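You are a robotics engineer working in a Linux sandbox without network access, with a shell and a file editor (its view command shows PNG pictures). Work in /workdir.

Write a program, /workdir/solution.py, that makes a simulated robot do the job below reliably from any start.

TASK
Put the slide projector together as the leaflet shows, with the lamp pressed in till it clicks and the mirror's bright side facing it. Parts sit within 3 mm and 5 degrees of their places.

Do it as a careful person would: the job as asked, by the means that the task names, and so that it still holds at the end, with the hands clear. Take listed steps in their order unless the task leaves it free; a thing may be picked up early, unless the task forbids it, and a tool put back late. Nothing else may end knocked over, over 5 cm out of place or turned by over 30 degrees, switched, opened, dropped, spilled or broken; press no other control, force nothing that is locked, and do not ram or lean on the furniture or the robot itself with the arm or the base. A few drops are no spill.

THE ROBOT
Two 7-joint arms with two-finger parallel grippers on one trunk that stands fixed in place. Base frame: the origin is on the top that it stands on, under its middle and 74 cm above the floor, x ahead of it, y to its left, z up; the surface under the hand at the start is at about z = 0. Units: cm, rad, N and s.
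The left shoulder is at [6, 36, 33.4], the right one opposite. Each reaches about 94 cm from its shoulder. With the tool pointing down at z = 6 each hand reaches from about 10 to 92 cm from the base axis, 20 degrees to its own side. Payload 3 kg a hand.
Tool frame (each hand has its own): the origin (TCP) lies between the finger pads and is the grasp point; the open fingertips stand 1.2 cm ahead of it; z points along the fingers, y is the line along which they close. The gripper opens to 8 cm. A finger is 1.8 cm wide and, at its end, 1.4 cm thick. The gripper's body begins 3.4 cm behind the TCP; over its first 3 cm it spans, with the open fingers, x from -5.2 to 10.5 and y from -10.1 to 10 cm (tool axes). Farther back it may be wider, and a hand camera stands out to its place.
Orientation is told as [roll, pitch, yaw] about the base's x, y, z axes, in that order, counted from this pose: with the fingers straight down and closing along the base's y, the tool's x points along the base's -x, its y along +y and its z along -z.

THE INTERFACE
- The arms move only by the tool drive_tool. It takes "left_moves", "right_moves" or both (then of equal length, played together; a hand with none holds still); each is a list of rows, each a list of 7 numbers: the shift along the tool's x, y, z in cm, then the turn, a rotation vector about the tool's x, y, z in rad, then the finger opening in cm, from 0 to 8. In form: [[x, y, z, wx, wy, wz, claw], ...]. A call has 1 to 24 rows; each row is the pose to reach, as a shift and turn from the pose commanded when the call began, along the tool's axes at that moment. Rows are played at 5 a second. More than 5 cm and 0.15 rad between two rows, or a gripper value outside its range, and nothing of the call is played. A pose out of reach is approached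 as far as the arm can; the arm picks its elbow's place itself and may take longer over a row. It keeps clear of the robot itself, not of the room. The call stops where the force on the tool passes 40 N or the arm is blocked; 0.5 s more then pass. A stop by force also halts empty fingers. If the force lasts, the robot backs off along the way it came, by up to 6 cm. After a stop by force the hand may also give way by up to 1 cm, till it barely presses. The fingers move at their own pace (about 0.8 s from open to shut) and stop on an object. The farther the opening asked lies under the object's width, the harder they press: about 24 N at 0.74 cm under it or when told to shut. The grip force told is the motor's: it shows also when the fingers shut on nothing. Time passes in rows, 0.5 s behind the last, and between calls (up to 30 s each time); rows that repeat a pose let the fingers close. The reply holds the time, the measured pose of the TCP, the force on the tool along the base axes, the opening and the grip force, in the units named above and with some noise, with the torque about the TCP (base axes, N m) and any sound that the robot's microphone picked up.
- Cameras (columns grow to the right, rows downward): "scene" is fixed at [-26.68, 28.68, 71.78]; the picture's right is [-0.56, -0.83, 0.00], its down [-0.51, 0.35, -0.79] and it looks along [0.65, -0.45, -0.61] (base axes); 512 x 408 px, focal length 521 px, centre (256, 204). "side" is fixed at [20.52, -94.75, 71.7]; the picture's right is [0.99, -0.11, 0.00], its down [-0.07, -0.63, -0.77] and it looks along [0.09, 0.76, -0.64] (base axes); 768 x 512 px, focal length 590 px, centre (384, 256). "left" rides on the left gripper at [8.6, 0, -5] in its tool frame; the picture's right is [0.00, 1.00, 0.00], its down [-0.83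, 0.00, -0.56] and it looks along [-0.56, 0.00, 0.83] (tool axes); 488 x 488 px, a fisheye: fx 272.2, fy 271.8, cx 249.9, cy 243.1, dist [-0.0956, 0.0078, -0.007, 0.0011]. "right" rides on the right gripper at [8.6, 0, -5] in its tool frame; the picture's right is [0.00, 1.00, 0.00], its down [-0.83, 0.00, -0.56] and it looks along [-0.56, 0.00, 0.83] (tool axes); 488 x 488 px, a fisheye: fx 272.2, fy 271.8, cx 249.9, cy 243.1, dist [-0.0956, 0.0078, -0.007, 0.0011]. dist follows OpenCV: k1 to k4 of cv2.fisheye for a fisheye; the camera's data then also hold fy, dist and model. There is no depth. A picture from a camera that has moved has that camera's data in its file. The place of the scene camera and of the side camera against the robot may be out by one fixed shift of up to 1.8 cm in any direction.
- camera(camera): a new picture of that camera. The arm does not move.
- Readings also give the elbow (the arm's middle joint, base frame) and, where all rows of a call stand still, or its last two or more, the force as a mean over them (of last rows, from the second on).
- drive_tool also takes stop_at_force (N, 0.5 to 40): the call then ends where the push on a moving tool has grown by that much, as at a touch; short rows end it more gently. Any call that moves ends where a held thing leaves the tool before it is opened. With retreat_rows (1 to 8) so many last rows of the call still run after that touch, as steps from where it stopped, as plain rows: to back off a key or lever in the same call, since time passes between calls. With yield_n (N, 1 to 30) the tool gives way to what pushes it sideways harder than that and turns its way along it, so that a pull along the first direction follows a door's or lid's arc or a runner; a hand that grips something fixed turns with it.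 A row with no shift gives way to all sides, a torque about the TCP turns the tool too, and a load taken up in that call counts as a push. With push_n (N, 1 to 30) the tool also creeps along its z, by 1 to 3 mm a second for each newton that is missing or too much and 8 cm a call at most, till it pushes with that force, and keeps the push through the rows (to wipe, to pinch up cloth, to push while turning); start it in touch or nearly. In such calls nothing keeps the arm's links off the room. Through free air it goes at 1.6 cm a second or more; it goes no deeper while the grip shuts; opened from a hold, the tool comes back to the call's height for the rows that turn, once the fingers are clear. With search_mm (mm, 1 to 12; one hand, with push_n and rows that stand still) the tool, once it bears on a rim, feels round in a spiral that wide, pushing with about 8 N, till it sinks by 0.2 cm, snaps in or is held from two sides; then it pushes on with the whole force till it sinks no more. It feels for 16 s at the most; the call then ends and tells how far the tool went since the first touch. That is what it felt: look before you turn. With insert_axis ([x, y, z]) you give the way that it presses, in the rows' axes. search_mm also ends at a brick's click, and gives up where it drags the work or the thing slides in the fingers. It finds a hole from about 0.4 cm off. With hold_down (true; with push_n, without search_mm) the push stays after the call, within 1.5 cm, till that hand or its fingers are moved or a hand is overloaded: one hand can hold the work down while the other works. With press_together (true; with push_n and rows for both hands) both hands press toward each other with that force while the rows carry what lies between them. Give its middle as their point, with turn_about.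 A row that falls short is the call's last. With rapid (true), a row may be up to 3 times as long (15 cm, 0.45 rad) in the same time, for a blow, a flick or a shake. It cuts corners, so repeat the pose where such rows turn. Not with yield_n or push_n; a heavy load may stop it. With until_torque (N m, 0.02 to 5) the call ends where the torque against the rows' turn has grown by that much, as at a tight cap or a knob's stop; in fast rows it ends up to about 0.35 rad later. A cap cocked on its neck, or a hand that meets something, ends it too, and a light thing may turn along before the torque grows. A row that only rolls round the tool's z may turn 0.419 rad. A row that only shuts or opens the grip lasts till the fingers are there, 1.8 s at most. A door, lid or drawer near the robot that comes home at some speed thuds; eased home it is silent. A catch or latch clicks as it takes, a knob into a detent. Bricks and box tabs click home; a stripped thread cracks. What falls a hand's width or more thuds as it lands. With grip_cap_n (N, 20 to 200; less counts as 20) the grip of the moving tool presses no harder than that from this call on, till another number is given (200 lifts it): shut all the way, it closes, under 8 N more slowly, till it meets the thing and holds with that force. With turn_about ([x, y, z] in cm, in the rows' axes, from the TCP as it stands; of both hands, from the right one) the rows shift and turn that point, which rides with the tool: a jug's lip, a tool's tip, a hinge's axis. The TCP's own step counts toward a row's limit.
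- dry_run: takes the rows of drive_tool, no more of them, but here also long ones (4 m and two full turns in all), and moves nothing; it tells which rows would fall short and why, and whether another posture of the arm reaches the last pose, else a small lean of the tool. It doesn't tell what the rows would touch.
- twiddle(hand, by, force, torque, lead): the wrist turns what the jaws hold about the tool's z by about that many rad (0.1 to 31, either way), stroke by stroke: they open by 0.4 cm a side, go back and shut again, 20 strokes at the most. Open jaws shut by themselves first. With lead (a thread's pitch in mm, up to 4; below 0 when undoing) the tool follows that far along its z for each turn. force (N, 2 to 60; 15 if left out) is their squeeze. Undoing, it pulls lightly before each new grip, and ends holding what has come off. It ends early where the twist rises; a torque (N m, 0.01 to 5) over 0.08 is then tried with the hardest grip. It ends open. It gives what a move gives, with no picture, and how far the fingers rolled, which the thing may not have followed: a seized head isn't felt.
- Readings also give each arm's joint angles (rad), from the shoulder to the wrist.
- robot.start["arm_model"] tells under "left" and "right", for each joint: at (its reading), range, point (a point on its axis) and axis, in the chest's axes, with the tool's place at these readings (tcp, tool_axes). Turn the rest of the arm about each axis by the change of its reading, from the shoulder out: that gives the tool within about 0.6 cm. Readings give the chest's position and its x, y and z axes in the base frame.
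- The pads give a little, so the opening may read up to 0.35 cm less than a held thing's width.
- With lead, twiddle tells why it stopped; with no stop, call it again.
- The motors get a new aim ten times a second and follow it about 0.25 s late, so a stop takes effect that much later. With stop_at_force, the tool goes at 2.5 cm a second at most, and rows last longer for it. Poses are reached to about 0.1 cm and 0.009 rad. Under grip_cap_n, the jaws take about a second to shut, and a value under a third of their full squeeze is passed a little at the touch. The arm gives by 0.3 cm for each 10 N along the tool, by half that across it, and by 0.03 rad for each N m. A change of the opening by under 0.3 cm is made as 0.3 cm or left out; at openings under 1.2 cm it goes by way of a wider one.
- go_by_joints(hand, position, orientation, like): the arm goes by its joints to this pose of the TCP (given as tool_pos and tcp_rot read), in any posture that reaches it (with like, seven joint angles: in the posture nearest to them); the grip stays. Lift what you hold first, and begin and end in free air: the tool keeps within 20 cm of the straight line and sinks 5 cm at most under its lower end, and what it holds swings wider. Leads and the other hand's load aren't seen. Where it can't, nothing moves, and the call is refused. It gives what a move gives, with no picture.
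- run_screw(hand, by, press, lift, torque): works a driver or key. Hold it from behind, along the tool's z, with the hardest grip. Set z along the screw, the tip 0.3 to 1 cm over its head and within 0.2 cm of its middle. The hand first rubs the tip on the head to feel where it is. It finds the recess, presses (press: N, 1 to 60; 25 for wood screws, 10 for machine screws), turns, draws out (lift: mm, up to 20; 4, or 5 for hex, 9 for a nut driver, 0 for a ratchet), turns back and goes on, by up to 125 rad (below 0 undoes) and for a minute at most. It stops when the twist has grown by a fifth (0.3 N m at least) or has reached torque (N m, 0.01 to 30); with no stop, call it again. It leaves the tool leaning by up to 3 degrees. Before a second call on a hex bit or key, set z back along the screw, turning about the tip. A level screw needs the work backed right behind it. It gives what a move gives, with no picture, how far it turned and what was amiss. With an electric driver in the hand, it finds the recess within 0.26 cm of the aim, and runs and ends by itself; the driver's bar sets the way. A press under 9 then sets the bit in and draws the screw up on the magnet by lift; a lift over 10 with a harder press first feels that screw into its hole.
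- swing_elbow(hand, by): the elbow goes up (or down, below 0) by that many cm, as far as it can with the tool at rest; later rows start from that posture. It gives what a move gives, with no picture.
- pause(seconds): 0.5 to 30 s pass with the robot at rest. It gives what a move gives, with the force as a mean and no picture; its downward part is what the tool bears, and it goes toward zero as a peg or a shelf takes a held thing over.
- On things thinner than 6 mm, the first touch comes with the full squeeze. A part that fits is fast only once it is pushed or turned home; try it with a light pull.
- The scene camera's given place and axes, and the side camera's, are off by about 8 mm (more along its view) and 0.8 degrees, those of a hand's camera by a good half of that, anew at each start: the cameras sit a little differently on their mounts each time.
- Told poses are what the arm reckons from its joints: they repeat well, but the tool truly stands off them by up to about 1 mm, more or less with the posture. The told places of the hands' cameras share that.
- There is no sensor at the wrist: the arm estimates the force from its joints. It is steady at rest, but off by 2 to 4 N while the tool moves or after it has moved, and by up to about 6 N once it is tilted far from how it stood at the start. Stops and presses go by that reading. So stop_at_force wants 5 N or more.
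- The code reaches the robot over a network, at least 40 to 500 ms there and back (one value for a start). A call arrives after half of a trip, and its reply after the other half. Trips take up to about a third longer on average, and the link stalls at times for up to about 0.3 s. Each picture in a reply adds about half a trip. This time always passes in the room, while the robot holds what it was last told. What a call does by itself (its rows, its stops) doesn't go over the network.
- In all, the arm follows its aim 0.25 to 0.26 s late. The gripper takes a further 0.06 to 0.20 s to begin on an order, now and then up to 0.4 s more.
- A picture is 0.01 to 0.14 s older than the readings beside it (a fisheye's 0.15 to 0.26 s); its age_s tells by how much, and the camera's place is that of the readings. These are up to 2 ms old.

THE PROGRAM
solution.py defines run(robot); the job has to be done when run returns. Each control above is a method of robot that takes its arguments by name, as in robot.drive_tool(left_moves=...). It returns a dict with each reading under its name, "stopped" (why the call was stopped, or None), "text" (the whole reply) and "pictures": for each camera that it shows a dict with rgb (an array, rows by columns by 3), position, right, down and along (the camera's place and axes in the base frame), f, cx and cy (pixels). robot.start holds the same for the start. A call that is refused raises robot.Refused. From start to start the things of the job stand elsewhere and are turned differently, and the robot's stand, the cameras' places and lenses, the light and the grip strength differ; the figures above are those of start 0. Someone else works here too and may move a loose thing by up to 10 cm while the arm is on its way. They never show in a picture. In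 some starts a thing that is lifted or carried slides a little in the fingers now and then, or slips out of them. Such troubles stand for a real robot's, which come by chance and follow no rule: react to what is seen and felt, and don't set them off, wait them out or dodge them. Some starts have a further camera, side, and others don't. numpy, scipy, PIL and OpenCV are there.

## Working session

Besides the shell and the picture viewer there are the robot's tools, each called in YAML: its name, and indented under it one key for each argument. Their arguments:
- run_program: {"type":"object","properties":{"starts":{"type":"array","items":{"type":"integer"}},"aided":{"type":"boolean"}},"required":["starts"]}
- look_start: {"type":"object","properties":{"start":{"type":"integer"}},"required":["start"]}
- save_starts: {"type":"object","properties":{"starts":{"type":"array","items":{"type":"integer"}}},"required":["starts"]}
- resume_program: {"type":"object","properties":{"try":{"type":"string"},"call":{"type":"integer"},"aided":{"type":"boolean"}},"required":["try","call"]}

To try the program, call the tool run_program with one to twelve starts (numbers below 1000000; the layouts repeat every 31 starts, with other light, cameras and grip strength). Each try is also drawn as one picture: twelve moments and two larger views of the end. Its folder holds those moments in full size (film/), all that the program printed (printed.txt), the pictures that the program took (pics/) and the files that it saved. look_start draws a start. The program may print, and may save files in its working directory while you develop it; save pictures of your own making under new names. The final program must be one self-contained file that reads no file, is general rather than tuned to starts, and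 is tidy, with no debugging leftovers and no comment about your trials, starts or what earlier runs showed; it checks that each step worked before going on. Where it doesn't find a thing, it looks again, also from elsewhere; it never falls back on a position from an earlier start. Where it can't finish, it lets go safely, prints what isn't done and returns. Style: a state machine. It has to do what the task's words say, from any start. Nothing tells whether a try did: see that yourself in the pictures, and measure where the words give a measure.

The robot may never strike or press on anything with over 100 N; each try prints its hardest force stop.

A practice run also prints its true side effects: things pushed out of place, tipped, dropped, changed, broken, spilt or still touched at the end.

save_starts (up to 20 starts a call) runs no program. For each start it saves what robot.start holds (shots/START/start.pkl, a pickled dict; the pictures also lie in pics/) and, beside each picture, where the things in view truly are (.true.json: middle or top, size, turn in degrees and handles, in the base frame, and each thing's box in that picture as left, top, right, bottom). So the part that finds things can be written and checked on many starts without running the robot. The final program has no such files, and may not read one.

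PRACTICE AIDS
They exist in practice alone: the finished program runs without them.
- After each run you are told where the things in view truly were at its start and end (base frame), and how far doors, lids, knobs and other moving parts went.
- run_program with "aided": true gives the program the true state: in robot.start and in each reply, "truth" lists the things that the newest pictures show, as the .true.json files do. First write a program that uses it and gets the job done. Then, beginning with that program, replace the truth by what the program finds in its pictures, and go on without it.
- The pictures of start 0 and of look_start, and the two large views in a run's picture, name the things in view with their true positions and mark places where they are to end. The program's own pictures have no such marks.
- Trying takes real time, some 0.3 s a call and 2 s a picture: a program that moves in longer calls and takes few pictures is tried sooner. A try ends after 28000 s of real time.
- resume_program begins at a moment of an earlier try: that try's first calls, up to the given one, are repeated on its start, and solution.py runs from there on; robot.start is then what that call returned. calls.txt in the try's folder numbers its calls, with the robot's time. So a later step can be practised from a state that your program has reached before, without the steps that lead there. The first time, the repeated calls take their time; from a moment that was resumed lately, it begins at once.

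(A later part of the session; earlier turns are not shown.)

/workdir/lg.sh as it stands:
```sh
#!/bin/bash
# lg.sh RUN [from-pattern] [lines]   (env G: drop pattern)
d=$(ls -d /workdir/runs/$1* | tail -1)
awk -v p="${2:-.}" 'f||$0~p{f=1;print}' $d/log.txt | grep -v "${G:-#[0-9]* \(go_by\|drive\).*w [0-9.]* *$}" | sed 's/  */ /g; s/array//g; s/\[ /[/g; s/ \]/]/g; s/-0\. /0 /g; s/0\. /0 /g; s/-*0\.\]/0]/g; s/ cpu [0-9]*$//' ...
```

```bash
cd /workdir && cat src/35_plan.py src/40_job.py
```

```text
# --------------------------------------------------------------------------
# Choosing an arm, a grasp and the ways in and out
# --------------------------------------------------------------------------

Move = collections.namedtuple('Move', 'arm grasp take put target final', defaults=[True])


class Way(collections.namedtuple('Way', 'posture poses opening hand')):
    """A posture above a part, the tool's poses from there down to it, the jaws' opening and the room they take."""

    def moved_to(self, T):
        return self._replace(poses=[pose(P[:3, 3] - self.poses[-1][:3, 3]) @ T for P in self.poses])


class Planner:
    """Plans how to bring one part from a pose to one of some targets."""

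    def __init__(self, arms, kind, obstacles, failures):
        self.arms, self.kind, self.obstacles, self.failures = arms, kind, obstacles, failures
        self.around = joined([obstacles, STAND, TABLE, FENCE])
        self.grasps = self.usable(kind.grasps)
        self.puts = {}

    def usable(self, grasps):
        """The grasps in which the hand's body is clear of the part and its camera shows it; end on costs more."""
        tools = np.array([grasp.pose for grasp in grasps])
        eyes = (tools @ HAND_CAMERA)[:, :3, 3]
        clear = box_gaps(tools, tuple(part[6:] for part in OPEN_HAND), self.kind.solid, 1) > 0.2
        clear &= point_gaps(eyes, self.kind.solid) > 4
        end_on = np.maximum(0.8 - np.arccos(np.abs(unit(eyes)[:, 2])), 0) * self.kind.round
        return [grasp._replace(cost=grasp.cost + (4 if grasp.rough else 12) * blind)
                for grasp, fits, blind in zip(grasps, clear, end_on) if fits and (grasp.rough or blind < 0.38)]

    def crowding(self, tools, hand):
        """The cost of how near the hand comes to things at each pose; inf where it can't be."""
        cost = np.full(len(tools), np.inf)
        index = np.flatnonzero(tools[:, 2, 2] < -0.25)
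        fingers = box_gaps(tools[index], tuple(part[:6] for part in hand), self.around, 0.6)
        index, fingers = index[fingers > 0.15], fingers[fingers > 0.15]
        body = box_gaps(tools[index], tuple(part[6:] for part in hand), self.around, 1.5)
        posts = (POSTS - tools[index, None, :3, 3]) @ tools[index, :3, :3]
        clear = (body > 0.3) & (point_gaps(posts, hand).min(1, initial=np.inf) > POST_RADIUS)
        cost[index] = np.where(clear, 2 * np.maximum(0.35 - fingers, 0) + 1.2 * (1.5 - body) ** 2, np.inf)
        return cost

    def mistrust(self, arm, tools):
        """The cost of tool poses that are like those at which this arm has failed."""
        cost = np.zeros(len(tools))
        for failed_arm, T, weight in self.failures:
            unlike = np.linalg.norm((tools - T)[:, :3] * (1.5, 1.5, 1.5, 0.3), axis=(1, 2))
            cost += weight * (failed_arm is arm) * np.maximum(1 - unlike, 0)
        return cost

    def still_clear(self, way):
        """Whether the hand keeps off everything along a way."""
        tools = np.array([between(A, B, s) for A, B in zip(way.poses, way.poses[1:]) for s in (0.25, 0.5, 0.75, 1)])
        return box_gaps(tools, way.hand, self.around, 1).min() > 0.03

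    def way(self, arm, at, grasp, opening, slants):
        """(cost, way) for the tool to come down to the part at a pose from a clear posture above, or None."""
        T, load = at @ grasp.pose, moved(inv(grasp.pose), self.kind.solid)
        posture = arm.posture_for(T, self.obstacles)
        if posture is None:
            return None
        hand = hand_solid(grasp.width, opening)
        rise = max(6, SAFE_HEIGHT - apply(at, self.kind.shape.corners)[:, 2].min())
        for slant in slants:
            poses = [shift(z=2) @ T, pose(2 * EZ + (rise - 2) * unit((1 - slant) * EZ - slant * T[:3, 2])) @ T]
            path = arm.chain.follow(posture[1], poses)
            if path is None or arm.chain.slack(path).min() < 0.05 or arm.room(path, self.obstacles).min() < 0.7:
                continue
            gaps = box_gaps(arm.chain.tool(path), hand, self.around)
            if gaps.min() > 0.2 and arm.room(path[-1], self.obstacles, joined([hand, load])).min() > 0.7:
                return posture[0] + arm.strain(path[-1]) + 0.3 * slant, Way(path[-1], [*poses[::-1], T], opening, hand)
        return None

    def put(self, arm, grasp, targets):
        """(cost, (way, target)) for the best of the targets, each given with a cost, or None."""
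        key = arm.side, id(grasp), id(targets)
        if targets and key not in self.puts:
            costs, poses = (np.array(column) for column in zip(*targets))
            tools, options = poses @ grasp.pose, []
            for spare in (1.0, 0.5):
                opening = min(8, grasp.width + spare)
                total = costs + self.crowding(tools, hand_solid(grasp.width, opening))
                total += 1 - spare + 0.6 * (1 + tools[:, 2, 2])
                options += [(cost, (target, opening)) for cost, target in zip(total, poses)]

            def weigh(option):
                target, opening = option
                way = self.way(arm, target, grasp, opening, (0,))
                return way and (way[0], (way[1], target))

            best = cheapest(options, weigh, lambda option: arm.ease(option[0] @ grasp.pose), 3)
            self.puts[key] = best, grasp, targets  # keeping both keeps their ids unique
        return self.puts[key][0] if targets else None

    def move(self, T, targets, rough=(), patience=20):
        """(cost, move) from the part's pose T, by a proper grasp or one of the rough ones; or None."""
        spins = self.kind.twins if self.kind.round else [np.eye(4)]
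        takes = [(grasp, T @ spin) for grasp in self.grasps if not grasp.rough for spin in spins]
        takes += [(grasp, T) for grasp in rough]
        options = []
        for width, spare in itertools.product({grasp.width for grasp, _ in takes}, (1.8, 0.9)):
            group = [take for take in takes if take[0].width == width]
            tools = np.array([at @ grasp.pose for grasp, at in group])
            opening = min(8, width + spare)
            costs = self.crowding(tools, hand_solid(width, opening)) + [grasp.cost for grasp, _ in group]
            costs += 1.8 - spare + 4 * tools[:, 2, 1] ** 2 + 0.6 * (1 + tools[:, 2, 2])
            options += [(cost, (arm, grasp, at, opening)) for arm in self.arms
                        for cost, (grasp, at) in zip(costs + self.mistrust(arm, tools), group)]

        def weigh(option):
            arm, grasp, at, opening = option
            take = self.way(arm, at, grasp, opening, (0, 0.5, 1))
            put = take and self.put(arm, grasp, targets)
            return put and (take[0] + put[0], Move(arm, grasp, take[1], *put[1]))

        return cheapest(options, weigh, lambda option: option[0].ease(option[2] @ option[1].pose), patience)

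    def rests(self, spots):
        """Poses in which the part can be laid down on the spots."""
        poses = np.array([flat(*spot, yaw) @ rest for spot in spots for yaw in np.arange(8) * math.tau / 8
                          for rest in self.kind.rests[:1 if self.kind.round else None]])
        return poses[box_gaps(poses, self.kind.solid, self.obstacles) > 2]

    def stops(self, targets, spots):
        """The rests from which one move reaches a target, each with the cost of that move."""
        onward = [(self.move(rest, targets, patience=3), rest) for rest in self.rests(spots)]
        return [(move[0], rest) for move, rest in onward if move]

    def rough(self, count):
        """Grasps that are only good for shifting the part; a round part has them at random."""
        drawn = rough_holds(*self.kind.bulk, count, self.arms[0].random) if self.kind.bulk else []
        return [grasp for grasp in self.grasps if grasp.rough] + (drawn and self.usable(drawn))

    def relay(self, T, targets, spots):
        """(cost, move) that lays the part down on a spot one or two moves from a target, or None."""
        for _ in range(2):
            targets = self.stops(targets, spots)
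            nearer = [(cost + 0.015 * gap(T, rest)[0], rest) for cost, rest in targets]
            for count in (600, 12000) if nearer else ():
                best = self.move(T, nearer, self.rough(count))
                if best:
                    return best[0], best[1]._replace(final=False)
        return None
# --------------------------------------------------------------------------
# The job: a state machine. Each state is a method that returns the next one.
# --------------------------------------------------------------------------

# Until the leaflet is found, the arms keep out of where it may stand.
ANY_LEAFLET = boxes((36, 80, -60, 20, 0, 28))
OVERVIEWS = {'left': ((33, 18, 0), (33, -6, 0)), 'right': ((33, -56, 0), (33, -30, 0))}
SURVEY_HEIGHTS = (44, 47, 50, 53)
TOUCH_FORCE = 8
PRESS_FORCE = 34
STATES_PER_STEP = 250
VAIN_SEARCHES = 6
LOOKS_PER_GRIP = 10
# The barrel's groove leaves little play, so each further attempt aims a little otherwise along the bed.
GROOVE_AIMS = (0, 0.12, -0.12, 0.24, -0.24)


class Job:

    def __init__(self, robot):
        self.robot = robot
        self.arms = Arm(robot, 'left'), Arm(robot, 'right')
        self.arms[0].other, self.arms[1].other = self.arms[::-1]
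        self.scene, self.views, self.bed = Scene(), [], None
        self.fitted = [None] * len(STEPS)
        self.part, self.move, self.seat = None, None, None
        self.looks, self.clicked, self.vain_searches = 0, False, 0
        self.failures, self.bed_sought = [], set()
        self.groove_aims, self.survey_heights = itertools.cycle(GROOVE_AIMS), itertools.cycle(SURVEY_HEIGHTS)

    def run(self):
        state, spent = self.survey, collections.Counter()
        while state and spent[self.step] < STATES_PER_STEP and self.vain_searches < VAIN_SEARCHES:
            spent[self.step] += 1
            try:
                state = state()
            except (Trouble, self.robot.Refused) as trouble:
                print(f'{self.kind.name if self.bed else "survey"}: {trouble}')
                state = self.recover
        if state:
            self.give_up()

    @property
    def step(self):
        """The first step of the leaflet that isn't done, else the last."""
        return next((k for k, part in enumerate(self.fitted) if not part), len(STEPS) - 1)

    @property
    def kind(self):
        return STEPS[self.step][0]

    # Helpers

    def travel(self, arm, posture, obstacles=None):
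        """Park the other arm, then go to a posture."""
        if obstacles is None:
            obstacles = self.scene.obstacles(arm.held, arm.other.held)
        if np.abs(arm.other.joints - PARKED[arm.other.side]).max() > 0.1:
            arm.other.travel(PARKED[arm.other.side], obstacles)
        arm.travel(posture, obstacles)

    def look(self, arm):
        """A view from where the arm is; the last ten are kept."""
        self.views = [*self.views[-9:], arm.look()]
        return self.views[-1]

    def look_at(self, point, distance, arms=None, dislike=lambda camera: 0, obstacles=None):
        """A view of a point by the arm that gets there most easily."""
        if obstacles is None:
            obstacles = self.scene.obstacles(*(arm.held for arm in self.arms))
        options = [(arm.viewpoint(np.array(point, float), distance, joined([obstacles, ANY_PART]), dislike), arm)
                   for arm in arms or self.arms]
        options = [(*found, arm) for found, arm in options if found]
        if not options:
            raise Trouble('there is no place to look from')
        _, posture, arm = min(options, key=lambda option: option[0])
        self.travel(arm, posture, obstacles)
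        return self.look(arm)

    def afresh(self, camera):
        """Dislike of the places that the last views were taken from."""
        return sum(0.4 * max(0, 12 - gap(camera, view.pose)[0]) for view in self.views[-3:])

    def planner(self, part, *left_out):
        return Planner(self.arms, part.kind, self.scene.obstacles(part, *left_out), self.failures)

    def places(self, part):
        """The part's poses in the projector, each with a cost."""
        goal = next(goal for (kind, goal), done in zip(STEPS, self.fitted) if kind is part.kind and not done)
        return [(0, self.bed.pose @ goal @ twin) for twin in part.kind.twins]

    def spots(self, *left_out):
        return self.scene.clear_spots(self.scene.obstacles(*left_out), self.bed.pose)

    def plan(self, part, *left_out):
        """The best move for a part, to its place or else to a better spot; None if there is none."""
        planner, places = self.planner(part, *left_out), self.places(part)
        options = [planner.move(part.pose, places)]
        if not options[0] or options[0][0] > 8:
            relay = planner.relay(part.pose, places, self.spots(part))
            options.append(relay and (relay[0] + 3, relay[1]))
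        return min(filter(None, options), key=lambda option: option[0], default=(0, None))[1]

    def sits_right(self, part, goal, views):
        """Whether the views show a part in its place; None where they don't show the part clearly."""
        others, slack = self.scene.others(part), 2.5 if part.kind is LAMP else 1
        matcher = Matcher(part.kind.shape, views, others)
        there = matcher.settle(goal, slack * np.array([0.06, 0.06, 0.04, 0.01, 0.01, 0.01]))
        near = matcher.best_near([goal, shift(z=1.5) @ goal], [0.4, 0.4, 0.6, 0.08, 0.08, 0.05])
        T, merit = there if there[1] > 0.92 * near[1] else near
        if merit < 0.8 * LEAST_MERIT:
            return None
        distance, angle = misfit(part.kind, T, goal)
        right = distance < 0.3 * slack and angle < 0.065 * slack
        if part.kind is BARREL and near[0][2, 2] < -0.03:  # its collar rides on the edge of the groove
            T, right = near[0], False
        if part.kind is MIRROR and sum(bright_side(T, view, others) for view in views) < -0.2:
            T, right = T @ HALF_TURN, False
        part.pose = goal if right else squared(part.kind, T)
        return right

    def check_place(self, step, part, view):
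        """Raise a trouble unless a part is seen in its place; a doubt is settled with views from other sides."""
        place, views = STEPS[step][1], [view]
        while not (right := self.sits_right(part, self.bed.pose @ place, views)) and len(views) < 3:
            views.append(self.look_at(apply(self.bed.pose, place[:3, 3]), 18, dislike=self.afresh))
            self.scene.follow_bed(views)
        if not right:
            part.fitted, self.fitted[step], self.part = False, None, part
            if right is None:
                self.scene.things.remove(part)
            raise Trouble('it does not sit in its place')

    # States: finding things

    def survey(self):
        """Look over the table with both hands, and find the leaflet and the bed."""
        for arm in self.arms:
            arm.drive(shift(z=max(0, 37 - arm.tool[2, 3])) @ arm.aim, step=4.5)
< truncated lines 286-308 >
...for view in self.views if view.arm is arm]
            return refine(BED.shape, T, views, [leaflet], spread, reaches=(4, 2.5, 1.5, 1.5), calibrate=True)

        start = max(bed.pose, bed.pose @ HALF_TURN, key=lambda T: sum(fit(arm, T)[1] for arm in self.arms))
        poses, qualities = zip(*(fit(arm, start) for arm in self.arms))
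        if min(qualities) < 0.3 or gap(*poses)[0] > 0.6:
            raise Trouble('the bed does not fit the pictures')
        bed.pose = between(*poses, 0.5)
        leaflet.pose, _ = refine(LEAFLET.shape, leaflet.pose, overviews, [bed], [1, 1, 0.1, 0.005, 0.005, 0.05],
                                 reaches=(6, 4, 2.5, 1.5))
        self.bed, self.views = bed, overviews
        return self.take_stock

    def take_stock(self):
        """Find the parts and their boards in the overviews."""
        find = lambda kind, area=WORK_AREA: self.scene.find(kind, self.views, area)
        find(HOOD)
        plates = [plate.pose[:3, 3] for plate in map(find, (MIRROR, FILTER, CARRIER)) if plate]
        if plates:
            for kind, radius in ((CONDENSER, 15), (CONDENSER, 15), (GLASS_BOARD, 9)):
                find(kind, around(np.mean(plates, axis=0), radius))
        for kind in (HOOD_BOARD, BARREL, LAMP):
            find(kind)
        return self.choose

    def seek(self):
        """Look for the missing part, first where it was last, then all over; a find must hold from a second side."""
        lost = self.part and self.part.kind is self.kind and not self.part.fitted
        points = [self.part.pose[:3, 3] * (1, 1, 0)] * 2 if lost else []
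        points += [self.bed.pose[:3, 3] + (x, y, 0) for y in (25, 0, -25, 45, -45) for x in (10, -8)]
        views = []
        for point in points:
            views = [*views[-1:], self.look_at(point, 28, dislike=self.afresh)]
            self.scene.update(views[-1])
            found = self.scene.find(self.kind, views, around(point, 24), True, 0.85 * LEAST_MERIT)
            if found:
                closer = self.look_at(found.pose[:3, 3], 18, dislike=self.afresh)
                if self.scene.follow(found, [*views, closer]):
                    return self.choose
                self.scene.things.remove(found)
        self.vain_searches += 1
        raise Trouble('it is nowhere to be seen')

    # States: planning

    def choose(self):
        """Take up the next step of the leaflet, and plan the move for its part."""
        if all(self.fitted):
            return self.review
        parts = self.scene.loose(self.kind)
        if len(parts) < sum(kind is self.kind and not done for (kind, _), done in zip(STEPS, self.fitted)):
            return self.seek
        for self.part in parts:
            self.move = self.plan(self.part)
            if self.move:
                return self.approach
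        return self.make_room

    def make_room(self):
        """No grasp reaches the part: set a neighbour aside, or else have a closer look."""
        neighbours = [thing for thing in self.scene.loose() if 0 < gap(thing.pose, self.part.pose)[0] < 18]
        for neighbour in sorted(neighbours, key=lambda thing: gap(thing.pose, self.part.pose)[0]):
            if self.plan(self.part, neighbour):
                relay = self.planner(neighbour).relay(neighbour.pose, self.places(neighbour), self.spots())
                if relay:
                    self.part, self.move = neighbour, relay[1]
                    return self.approach
        self.scene.update(self.look_at(self.part.pose[:3, 3], 18, dislike=self.afresh), self.part)
        raise Trouble('no grasp reaches it')

    def replan(self):
        """The part has shifted in the fingers: plan its way down for the grip as it is now."""
        arm, planner, places = self.move.arm, self.planner(self.part), self.places(self.part)
        grasp = Grasp(inv(arm.grip), arm.width, 0, self.move.grasp.rough)
        put = self.move.final and planner.put(arm, grasp, places)
        final = bool(put)
        spots = self.spots(self.part)
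        spun = lambda targets: [(cost, T @ twin) for cost, T in targets for twin in self.part.kind.twins]
        put = (put or planner.put(arm, grasp, spun(planner.stops(places, spots)))
               or planner.put(arm, grasp, spun((0, rest) for rest in planner.rests(spots))))
        if not put:
            return self.set_down
        self.move = Move(arm, grasp, None, *put[1], final)
        return self.carry

    # States: moving a part

    def approach(self):
        """Go above the part and look whether the plan still holds."""
        arm, take, before = self.move.arm, self.move.take, self.part.pose
        self.travel(arm, take.posture)
        arm.set_jaws(take.opening)
        self.scene.update(self.look(arm), self.part)
        if self.part not in self.scene.things:
            raise Trouble('it is no longer where it was')
        distance, angle = gap(before, self.part.pose)
        take = take.moved_to(self.part.pose @ inv(before) @ take.poses[-1])
        if distance > 1.5 or angle > 0.3 or not self.planner(self.part).still_clear(take):
            raise Trouble('it lies otherwise than planned for')
        if not arm.can_drive(take.poses):
            self.failures.append((arm, take.poses[-1], 10))
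            raise Trouble('the arm does not reach that grasp')
        self.move = self.move._replace(take=take)
        return self.grasp

    def grasp(self):
        """Go down, shut the jaws, check the width and lift."""
        arm, grasp, (hover, above, contact) = self.move.arm, self.move.grasp, self.move.take.poses
        self.failures.append((arm, contact, 2))
        arm.drive(hover)
        down = all(arm.drive(T, step=step, stop_at_force=TOUCH_FORCE) for T, step in ((above, 0.5), (contact, 0.25)))
        if not down and gap(arm.tool, contact)[0] > 0.5:
            arm.drive(hover, step=1)
            raise Trouble('the hand met something on its way down')
        arm.set_jaws(0)
        least = min(grasp.width, 0.6 * self.part.kind.girth) if grasp.rough else grasp.width
        if not least - 0.4 < arm.width < grasp.width + 0.6:
            arm.set_jaws(self.move.take.opening)
            arm.drive(above, step=1)
            arm.drive(hover)
            self.scene.things.remove(self.part)
            raise Trouble('the jaws missed it')
        lag = (inv(arm.tool) @ contact)[:3, 3] * (1, 0, 1)
        arm.held, arm.grip, self.looks = self.part, pose(lag) @ inv(grasp.pose), 0
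        if not (arm.drive(above, step=1) and arm.drive(hover, step=2)):
            raise Trouble('the lift was stopped')
        return self.check_grip

    def check_grip(self):
        """See how the part sits in the fingers, and go on with the plan if it still holds."""
        arm, put = self.move.arm, self.move.put
        view = self.look(arm)
        arm.check_held()
        self.looks += 1
        if self.looks > LOOKS_PER_GRIP or not self.scene.follow_held(view, self.move.grasp.rough, self.looks > 2):
            return self.set_down
        contact = self.move.target @ inv(arm.grip)
        distance, angle = gap(contact, put.poses[-1])
        if distance > 1 or angle > 0.2 or not self.planner(self.part).still_clear(put.moved_to(contact)):
            return self.replan
        if np.abs(arm.joints - put.posture).max() > 0.25:
            return self.carry
        self.seat = self.move.target
        return self.line_up if self.move.final else self.lower

    def line_up(self):
        """By the view from right above, see that the bed is still there and correct the aim across it."""
        view, bed, others = self.views[-1], self.bed.pose, self.scene.others(self.bed)
        sideways = [0.003, 0.15, 0.003, 0.0003, 0.0003, 0.001]
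        T, quality = refine(BED.shape, bed, [view], others, sideways, bed, (4, 3, 2, 1.5))
        if quality > 0.3:
            self.seat = T @ inv(bed) @ self.seat
        lost = quality < 0.16 and len(view.outline(BED.shape, bed, others)[0]) > 30
        if lost and self.step not in self.bed_sought:
            return self.find_bed
        if self.part.kind is BARREL:
            self.seat = self.seat @ shift(z=next(self.groove_aims))
        return self.lower

    def find_bed(self):
        """The bed may have been shifted: look at it with the free hand, then plan the held part's way anew."""
        arm = self.move.arm
        self.bed_sought.add(self.step)
        arm.rise()
        views = [self.look_at(self.bed.pose[:3, 3], distance, [arm.other], self.afresh) for distance in (36, 27, 27)]
        self.scene.follow_bed(views, anywhere=True)
        return self.replan

    def carry(self):
        self.travel(self.move.arm, self.move.put.posture)
        return self.check_grip

    def seated(self):
        """Whether the held part has come down as far as it should."""
        return -0.35 < self.part.pose[2, 3] - self.seat[2, 3] < (0.55 if self.part.kind is LAMP else 0.3)

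    def lower(self):
        """Lower the part till it rests."""
        arm = self.move.arm
        contact = self.seat @ inv(arm.grip)
        arm.drive(shift(z=arm.tool[2, 3] - contact[2, 3]) @ contact, step=0.5)
        for height, step in ((4, 0.45), (2.9, 0.25), (-0.6, 0.2)):
            if not arm.drive(shift(z=height) @ contact, step=step, stop_at_force=TOUCH_FORCE):
                break
            arm.aim = arm.tool  # the next stretch then makes up for what the arm lags behind
        self.clicked = self.part.kind is LAMP and 'snap' in arm.heard
        arm.check_held()
        sure = self.seated() and self.part.kind is not BARREL
        return self.release if sure or not self.move.final else self.feel

    def feel(self):
        """The part may have slid in the fingers, or sit on a rim beside its seat: look, then feel for the seat.

        The barrel would only tip under the push, so it is lifted and aimed anew instead.
        """
        arm = self.move.arm
        self.scene.follow_held(self.look(arm), rough=False, known=True)
        aside = np.linalg.norm((self.part.pose - self.seat)[:2, 3])
        if aside > 0.45 or misfit(self.part.kind, self.part.pose, self.seat)[1] > 0.1:
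            raise Trouble('it has shifted in the fingers')
        if not self.seated() and self.part.kind is not BARREL:
            arm.feel_down()
            self.clicked = self.part.kind is LAMP and 'snap' in arm.heard
        arm.check_held()
        if self.seated():
            return self.release
        if self.looks > 3 and self.step not in self.bed_sought:
            return self.find_bed
        raise Trouble('it does not go in')

    def release(self):
        """Let go and draw the hand back."""
        arm, put = self.move.arm, self.move.put
        arm.held = None
        arm.set_jaws(put.opening)
        arm.drive(shift(z=put.poses[0][2, 3] - arm.tool[2, 3]) @ arm.aim, step=1.5)
        self.part.pose = squared(self.part.kind, self.move.target)
        return self.inspect if self.move.final else self.choose

    def set_down(self):
        """The grip is of no use: lower the part onto the bare table, however it hangs, and let go."""
        arm = self.move.arm
        obstacles = self.scene.obstacles(self.part)
        tools = [pose((*spot[:2], SAFE_HEIGHT + 8)) @ spin @ pose(rotation=arm.tool[:3, :3])
                 for spot in self.spots(self.part) for spin in SPINS[::3]]
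        postures = [arm.posture_for(T, obstacles, arm.joints, arm.solid()) for T in tools]
        if any(postures):
            self.travel(arm, min(filter(None, postures), key=lambda option: option[0])[1])
        arm.lay_down()
        self.scene.things.remove(self.part)
        raise Trouble('it hung badly and was laid down')

    # States: checking

    def inspect(self):
        """See that the part has stayed in its place."""
        self.check_place(self.step, self.part, self.look(self.move.arm))
        return self.press if self.kind is LAMP and not self.clicked else self.advance

    def press(self):
        """Press the lamp with the shut fingertips, harder and harder, till it clicks."""
        planner, tip = self.planner(self.part), Grasp(frame((0, 0, 4.53), -EZ, EX), 0, 0)
        options = [(*put, arm) for arm in self.arms for put in [planner.put(arm, tip, self.places(self.part))] if put]
        if not options:
            raise Trouble('no hand gets at it to press')
        _, (way, _), arm = min(options, key=lambda option: option[0])
        hover, above, contact = way.poses
        self.travel(arm, way.posture)
        arm.set_jaws(0, force=200)
        arm.drive(above, step=1.5)
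        unloaded, offset, free = arm.force[2], 0.8 * EZ, True
        while free and not self.clicked and offset[2] > -3 and arm.force[2] - unloaded < PRESS_FORCE:
            offset = offset + np.r_[np.clip((contact - arm.tool)[:2, 3], -0.1, 0.1), -0.2]
            free = arm.drive(pose(offset) @ contact, step=0.5, rest=2, give=4)
            self.clicked = 'snap' in arm.heard
        home = arm.tool[2, 3] - contact[2, 3] < 0.1
        arm.drive(above, step=1)
        arm.drive(hover)
        if not (self.clicked or home):
            raise Trouble('it did not click')
        return self.advance

    def advance(self):
        print(f'{self.kind.name}: fitted')
        self.part.fitted, self.fitted[self.step] = True, self.part
        return self.choose

    def review(self):
        """A last look at the parts that are in sight."""
        view = self.look_at(apply(self.bed.pose, (5, 0, 7)), 22)
        for step, part in enumerate(self.fitted):
            if part.kind in (HOOD, CARRIER, BARREL):
                self.check_place(step, part, view)
        return self.finish

    # States: troubles and the end

    def recover(self):
        """After a trouble: lift the hands, then go on with a part that is still held or plan afresh."""
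        if not self.bed:
            return self.survey
        for arm in self.arms:
            if arm.held:
                arm.set_jaws(0)
                if arm.width < 0.2:
                    self.scene.things.remove(arm.held)
                    arm.held = None
            arm.rise()
        return self.check_grip if any(arm.held for arm in self.arms) else self.choose

    def finish(self):
        self.park()
        print('The projector is assembled.')

    def give_up(self):
        """Lay down what is held, draw back and tell what is left."""
        with contextlib.suppress(Trouble):
            if any(arm.held for arm in self.arms):
                self.set_down()
        for arm in self.arms:
            if arm.held:
                arm.lay_down()
        self.park()
        print('Not done:', ', '.join(kind.name for (kind, _), part in zip(STEPS, self.fitted) if not part))

    def park(self):
        for arm in self.arms:
            arm.rise()
        with contextlib.suppress(Trouble):
            self.travel(self.arms[0], PARKED['left'], None if self.bed else ANY_LEAFLET)


def run(robot):
    Job(robot).run()
```

```bash
cd /workdir && G=zzzz ./lg.sh 031_start76 "choose hood" 900 | grep -v REFUSED | sed -n 330,430p | cut -c1-170; cat tail.py; ls runs/031_start76 | head -30
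```

```text
 view 61
set_down hood
TROUBLE the left arm finds no clear way
recover hood
 #457 drive l t839 [4.46 -14.16 19.32] F [2. 0 -3.] w 6.96 
check_grip hood
 #458 drive l t840 [4.46 -14.16 19.32] F [2. 0 -3.] w 6.96 
 view 62
set_down hood
 #460 go_by l t849 [15.79 -15.45 25.08] F [1. 1. -3.] w 6.96 
 #461 go_by l t851 [34.27 -11.82 25.66] F [0 -2. -2.] w 6.96 
 #462 go_by l t853 [45.19 9.93 25.74] F [0 -1. -1.] w 6.96 
 #463 go_by l t855 [58.01 12. 21.02] F [-1. -1. 0] w 6.96 
 #464 drive l t860 [57.99 11.97 9.27] F [1. -2. -1.] w 6.96 
 #465 drive l t862 [58.03 11.96 6.88] F [0 0 -1.] w 6.96 TOUCH 
 #466 drive l t864 [58.02 11.96 6.88] F [0 0 0] w 7.95 
 #467 drive l t866 [57.97 11.99 14.44] F [0 0 -2.] w 7.95 
TROUBLE it hung badly and was laid down
recover hood
choose hood
seek hood
 #468 go_by l t868 [58.27 10.99 20.91] F [0 0 -1.] w 7.95 
 #469 drive l t869 [58.28 10.98 20.92] F [0 0 -1.] w 7.95 
 view 63
 search hood 0.55 (([58.01, 12.17, 4.51]), ([-0.01, -1. , -0.08])) 2s
 #471 go_by l t876 [58.81 15.46 15.74] F [-1. 0 -1.] w 7.95 
 #472 drive l t877 [58.81 15.46 15.75] F [-1. 1. -2.] w 7.95 
 view 64
 follow hood True 0.65 0.65 [58.02 11.98 3.91] tilt 0.00 moved 0.63 0.08
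choose hood
 move hood left final w 7.0 [0 0 2.95] [-0.3 0 -0.96] take [58.03 11.97 6.86] [0 0.3 -0.95] 8.0 put [33.66 -15.14 9.25] [0 0.3 -0.96] 8
approach hood
 #474 go_by l t882 [58.05 11.96 19.84] F [0 1. -2.] w 7.95 
 #475 drive l t883 [58.05 11.96 19.84] F [0 1. -1.] w 7.95 
 #476 drive l t884 [58.05 11.96 19.84] F [0 1. -1.] w 7.95 
 view 65
 follow hood True 0.62 0.61 [58.08 11.94 3.9] tilt 0.00 moved 0.06 0.00
grasp hood
 #479 drive l t885 [58.04 11.97 19.84] F [0 1. -1.] w 7.95 
 #480 drive l t890 [58.07 11.94 8.84] F [0 1. 0] w 7.95 
 #481 drive l t893 [58.05 11.92 6.84] F [0 0 1.] w 7.95 
 #482 drive l t895 [58.04 11.91 6.84] F [0 0 1.] w 6.96 
 #483 drive l t896 [58.05 11.95 8.84] F [0 -1. -3.] w 6.96 
 #484 drive l t898 [58.1 11.92 19.85] F [0 0 -3.] w 6.96 
check_grip hood
 #485 drive l t899 [58.11 11.92 19.88] F [0 0 -3.] w 6.96 
 view 66
 held True 0.40 0.40 [-0.06 0.05 -0.04 0 0 0]
carry hood
 #487 go_by l t902 [58.05 11.96 29.91] F [0 0 -3.] w 6.96 
 #488 go_by l t904 [33.83 -15.08 29.8] F [0 -1. -2.] w 6.96 
 #489 go_by l t906 [33.69 -15.16 19.87] F [1. 0 -2.] w 6.96 
check_grip hood
 #490 drive l t907 [33.69 -15.15 19.85] F [1. 0 -2.] w 6.96 
 view 67
 held True 0.42 0.43 [0 0 0 0 0 0]
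line_up hood
 bedfit [0 0]
lower hood
 #492 drive l t910 [33.61 -15.09 19.9] F [1. -1. -2.] w 6.96 
 #493 drive l t914 [33.61 -15.08 13.18] F [0 -1. -1.] w 6.96 
 #494 drive l t915 [33.62 -15.14 12.13] F [1. -1. -2.] w 6.96 
 #495 drive l t920 [33.68 -15.09 9.24] F [0 0 -1.] w 6.96 TOUCH 
 above 0.03 [0.06 0.02]
release hood
 #496 drive l t921 [33.69 -15.09 9.24] F [0 0 0] w 7.95 
 #497 drive l t923 [33.6 -15.07 19.88] F [-1. -1. -1.] w 7.95 
inspect hood
 #498 drive l t924 [33.59 -15.1 19.88] F [-1. -1. -1.] w 7.95 
 view 68
 sits hood True 0.54 0.54 [-0.02 0.03 -0.01 0 0 0] 
advance hood
choose slide carrier
 move slide carrier left final w 5.6 [0 0 1.25] [0.3 0 -0.96] take [21.93 5.07 5.05] [0.03 0.29 -0.96] 7.4 put [33.67 -26.24 6.64] [0 0.3 -0.96] 6.6
approach slide carrier
 #500 go_by l t928 [21.9 5.13 17.32] F [1. -2. 0] w 7.95 
 #501 drive l t929 [21.92 5.12 17.3] F [0 -2. 0] w 7.36 
 #502 drive l t930 [21.92 5.12 17.3] F [0 -2. 0] w 7.36 
 view 69
 follow slide carrier True 0.61 0.62 [22.01 5.05 3.79] tilt 0.00 moved 0.08 0.00
grasp slide carrier
 #505 drive l t932 [22. 5.04 17.29] F [0 -2. 0] w 7.36 
 #506 drive l t936 [22.02 5.08 7.05] F [1. 0 1.] w 7.36 
 #507 drive l t939 [22.04 5.02 5.05] F [1. -1. 0] w 7.36 
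 #508 drive l t941 [22.04 5.02 5.06] F [1. -1. 0] w 5.62 
 #509 drive l t942 [21.95 5.07 7.07] F [0 -1. -2.] w 5.62 
 #510 drive l t944 [21.99 5.11 17.31] F [0 0 -1.] w 5.62 
check_grip slide carrier
 #511 drive l t945 [22. 5.09 17.29] F [0 -1. -1.] w 5.62 
 view 70
 held True 0.71 0.71 [-0.05 0.05 -0.03 0 -0.01 0]
carry slide carrier
 #513 go_by l t948 [28.88 -13.01 19.73] F [0 1. -1.] w 5.62 
 #514 go_by l t950 [33.64 -26.25 17.24] F [-1. 2. 0] w 5.62 
check_grip slide carrier
 #515 drive l t951 [33.64 -26.22 17.26] F [-1. 1. 0] w 5.62 
 view 71
 held True 0.72 0.72 [0 0.01 0.01 0 0 0]
line_up slide carrier
 bedfit [0.03 0]
lower slide carrier

# ---- development wrapper ----
import pickle, time, sys
np.set_printoptions(precision=2,suppress=True,linewidth=200)
LOG=open('log.txt','w'); NV=[0]; STATE=['']; JOB=[None]; TRUTH={}
def log(*a): print(*a,file=LOG,flush=True)
class Spy:
    def __init__(s,r): s.r=r; s.start=r.start; s.Refused=r.Refused; s.n=0
    def __getattr__(s,n):
        def f(**kw):
            s.n+=1
            try: rep=getattr(s.r,n)(**kw)
            except s.r.Refused as e: log('   REFUSED',n,str(e)[:200]); raise
            if 'truth' in rep: TRUTH['t']=rep['truth']
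            if n=='dry_run':
                if 'short' in rep['text']: log('   dry',rep['text'][:250])
            elif n!='camera':
                side=kw.get('hand') or ('left' if 'left_moves' in kw else 'right'); g=lambda k:np.array(rep[side+'_'+k])
                st=rep['stopped'] or ''; st='TOUCH' if 'as much as was asked' in st else ('STOP '+st[st.find('):')+2:][:90] if st else '')
                log('   #%d %s %s t%.0f'%(s.n,n[:5],side[0],rep['t']),g('tool_pos'),'F',g('wrist_force').round(0),'w',g('grip_width'),st,'HEARD '+str(rep['heard']) if rep.get('heard') else '')
            elif rep.get('heard'): log('   HEARD',rep['heard'])
            return rep
        return f
_View=View.__init__
def _view(self,arm,pic):
    _View(self,arm,pic); j=JOB[0]; self.n=NV[0]
    pickle.dump(dict(pic=pic,side=arm.side,tool=arm.tool,q=arm.joints,oq=arm.other.joints,width=arm.width,mount=arm.mount,truth=TRUTH.get('t'),step=j.step,
        things=[(t.kind.name,t.pose,t.fitted) for t in j.scene.things],held=arm.held and arm.held.kind.name,grip=arm.grip),open(f'v{NV[0]:03d}_{STATE[0]}.pkl','wb')); log('   view',NV[0]); NV[0]+=1
View.__init__=_view
FITS=[]
_best=Matcher.fits_near
def _b(self,*a,**k):
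    r=_best(self,*a,**k); FITS.append('%.2f'%max(f[1] for f in r)); return r
Matcher.fits_near=_b
def _tilt(k,T): return '%.2f'%gap(squared(k,T),levelled(k,T))[1]
_fol=Scene.follow
def _f(self,part,view):
    FITS.clear(); T=part.pose; r=_fol(self,part,view); log('      follow',part.kind.name,r,*FITS,part.pose[:3,3],'tilt',_tilt(part.kind,part.pose),'moved %.2f %.2f'%misfit(part.kind,T,part.pose)); return r
Scene.follow=_f
_fh=Scene.follow_held
def _h(self,view,rough,known):
    FITS.clear(); g=view.arm.grip; p=view.arm.held; FITS.append('%.2f'%Matcher(p.kind.shape,[view],self.others(p)).settle(p.pose,[0.1,0.04,0.1,0.008,0.015,0.008],view.arm.tool)[1]); r=_fh(self,view,rough,known); log('      held',r,*FITS,untwist(view.arm.grip@inv(g))); return r
Scene.follow_held=_h
_sr=Job.sits_right
def _r(self,part,goal,views):
    slack=2.5 if part.kind is LAMP else 1
    FITS.clear(); m=Matcher(part.kind.shape,views,self.scene.others(part)); T,q=m.settle(goal,slack*np.array([0.06,0.06,0.04,0.01,0.01,0.01]))
    r=_sr(self,part,goal,views); log('      sits',part.kind.name,r,'%.2f'%q,*FITS,untwist(inv(goal)@T),'' if r else untwist(inv(goal)@part.pose)); return r
Job.sits_right=_r
_fb=Scene.follow_bed
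def _fb2(self,views,anywhere=False):
    B=[t for t in self.things if t.kind is BED][0]; a=B.pose; _fb(self,views,anywhere); b=B.pose; log('      follow_bed',len(views),b[:3,3],'%.3f'%heading(b[:,0]),'same' if a is b else 'MOVED')
Scene.follow_bed=_fb2
_search=Matcher.search
def _se(self,kind,rests,area):
    t0=time.process_time(); T,m=_search(self,kind,rests,area); log('      search',kind.name,'%.2f'%m,T is not None and (T[:3,3],T[:3,kind.axis]),'%.0fs'%(time.process_time()-t0)); return T,m
Matcher.search=_se
_bs=bright_side
def bright_side(*a):
    r=_bs(*a); log('      bright %.2f'%r); return r
def _wrap(name):
    f=getattr(Job,name)
    def g(self,*a):
        if 1: STATE[0]=name.replace('_',''); log(name,self.kind.name,'cpu %.0f'%time.process_time())
        try: r=f(self,*a)
        except Trouble as e: log('TROUBLE',e); raise
        if name in('choose','make_room','replan') and r.__name__ in('approach','carry'):
            m=self.move; log('   move',self.part.kind.name,m.arm.side,'final' if m.final else 'relay','w',m.grasp.width,'rough'*m.grasp.rough,m.grasp.pose[:3,3],m.grasp.pose[:3,2],*(('take',m.take.poses[-1][:3,3],m.take.poses[-1][:3,2],'%.1f'%m.take.opening) if m.take else ()),'put',m.put.poses[-1][:3,3],m.put.poses[-1][:3,2],m.put.opening)
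        if name=='calibrate': log('   bed',self.bed.pose[:3,3],'%.4f'%heading(self.bed.pose[:,0]),[untwist(inv(a.told_mount)@a.mount) for a in self.arms])
        if name=='line_up': log('      bedfit',(self.seat-self.move.target)[:2,3])
        if name in('lower','feel'): log('      above %.2f'%(self.part.pose[2,3]-self.move.target[2,3]),(self.part.pose-self.seat)[:2,3])
        return r
    g.__name__=name; setattr(Job,name,g)
for _n in list(vars(Job))[list(vars(Job)).index('survey'):]:
    if not _n.startswith('_') and _n not in('park','seated'): _wrap(_n)
def run(robot):
    JOB[0]=Job(Spy(robot)); JOB[0].run()
calls.txt
film
film.png
log.txt
pics
printed.txt
solution.py
v000_survey.pkl
v001_survey.pkl
v002_survey.pkl
v003_survey.pkl
v004_calibrate.pkl
v005_calibrate.pkl
v006_calibrate.pkl
v007_calibrate.pkl
v008_calibrate.pkl
v009_calibrate.pkl
v010_approach.pkl
v011_checkgrip.pkl
v012_checkgrip.pkl
v013_approach.pkl
v014_checkgrip.pkl
v015_checkgrip.pkl
v016_inspect.pkl
v017_approach.pkl
v018_checkgrip.pkl
v019_checkgrip.pkl
v020_inspect.pkl
v021_approach.pkl
v022_checkgrip.pkl
```

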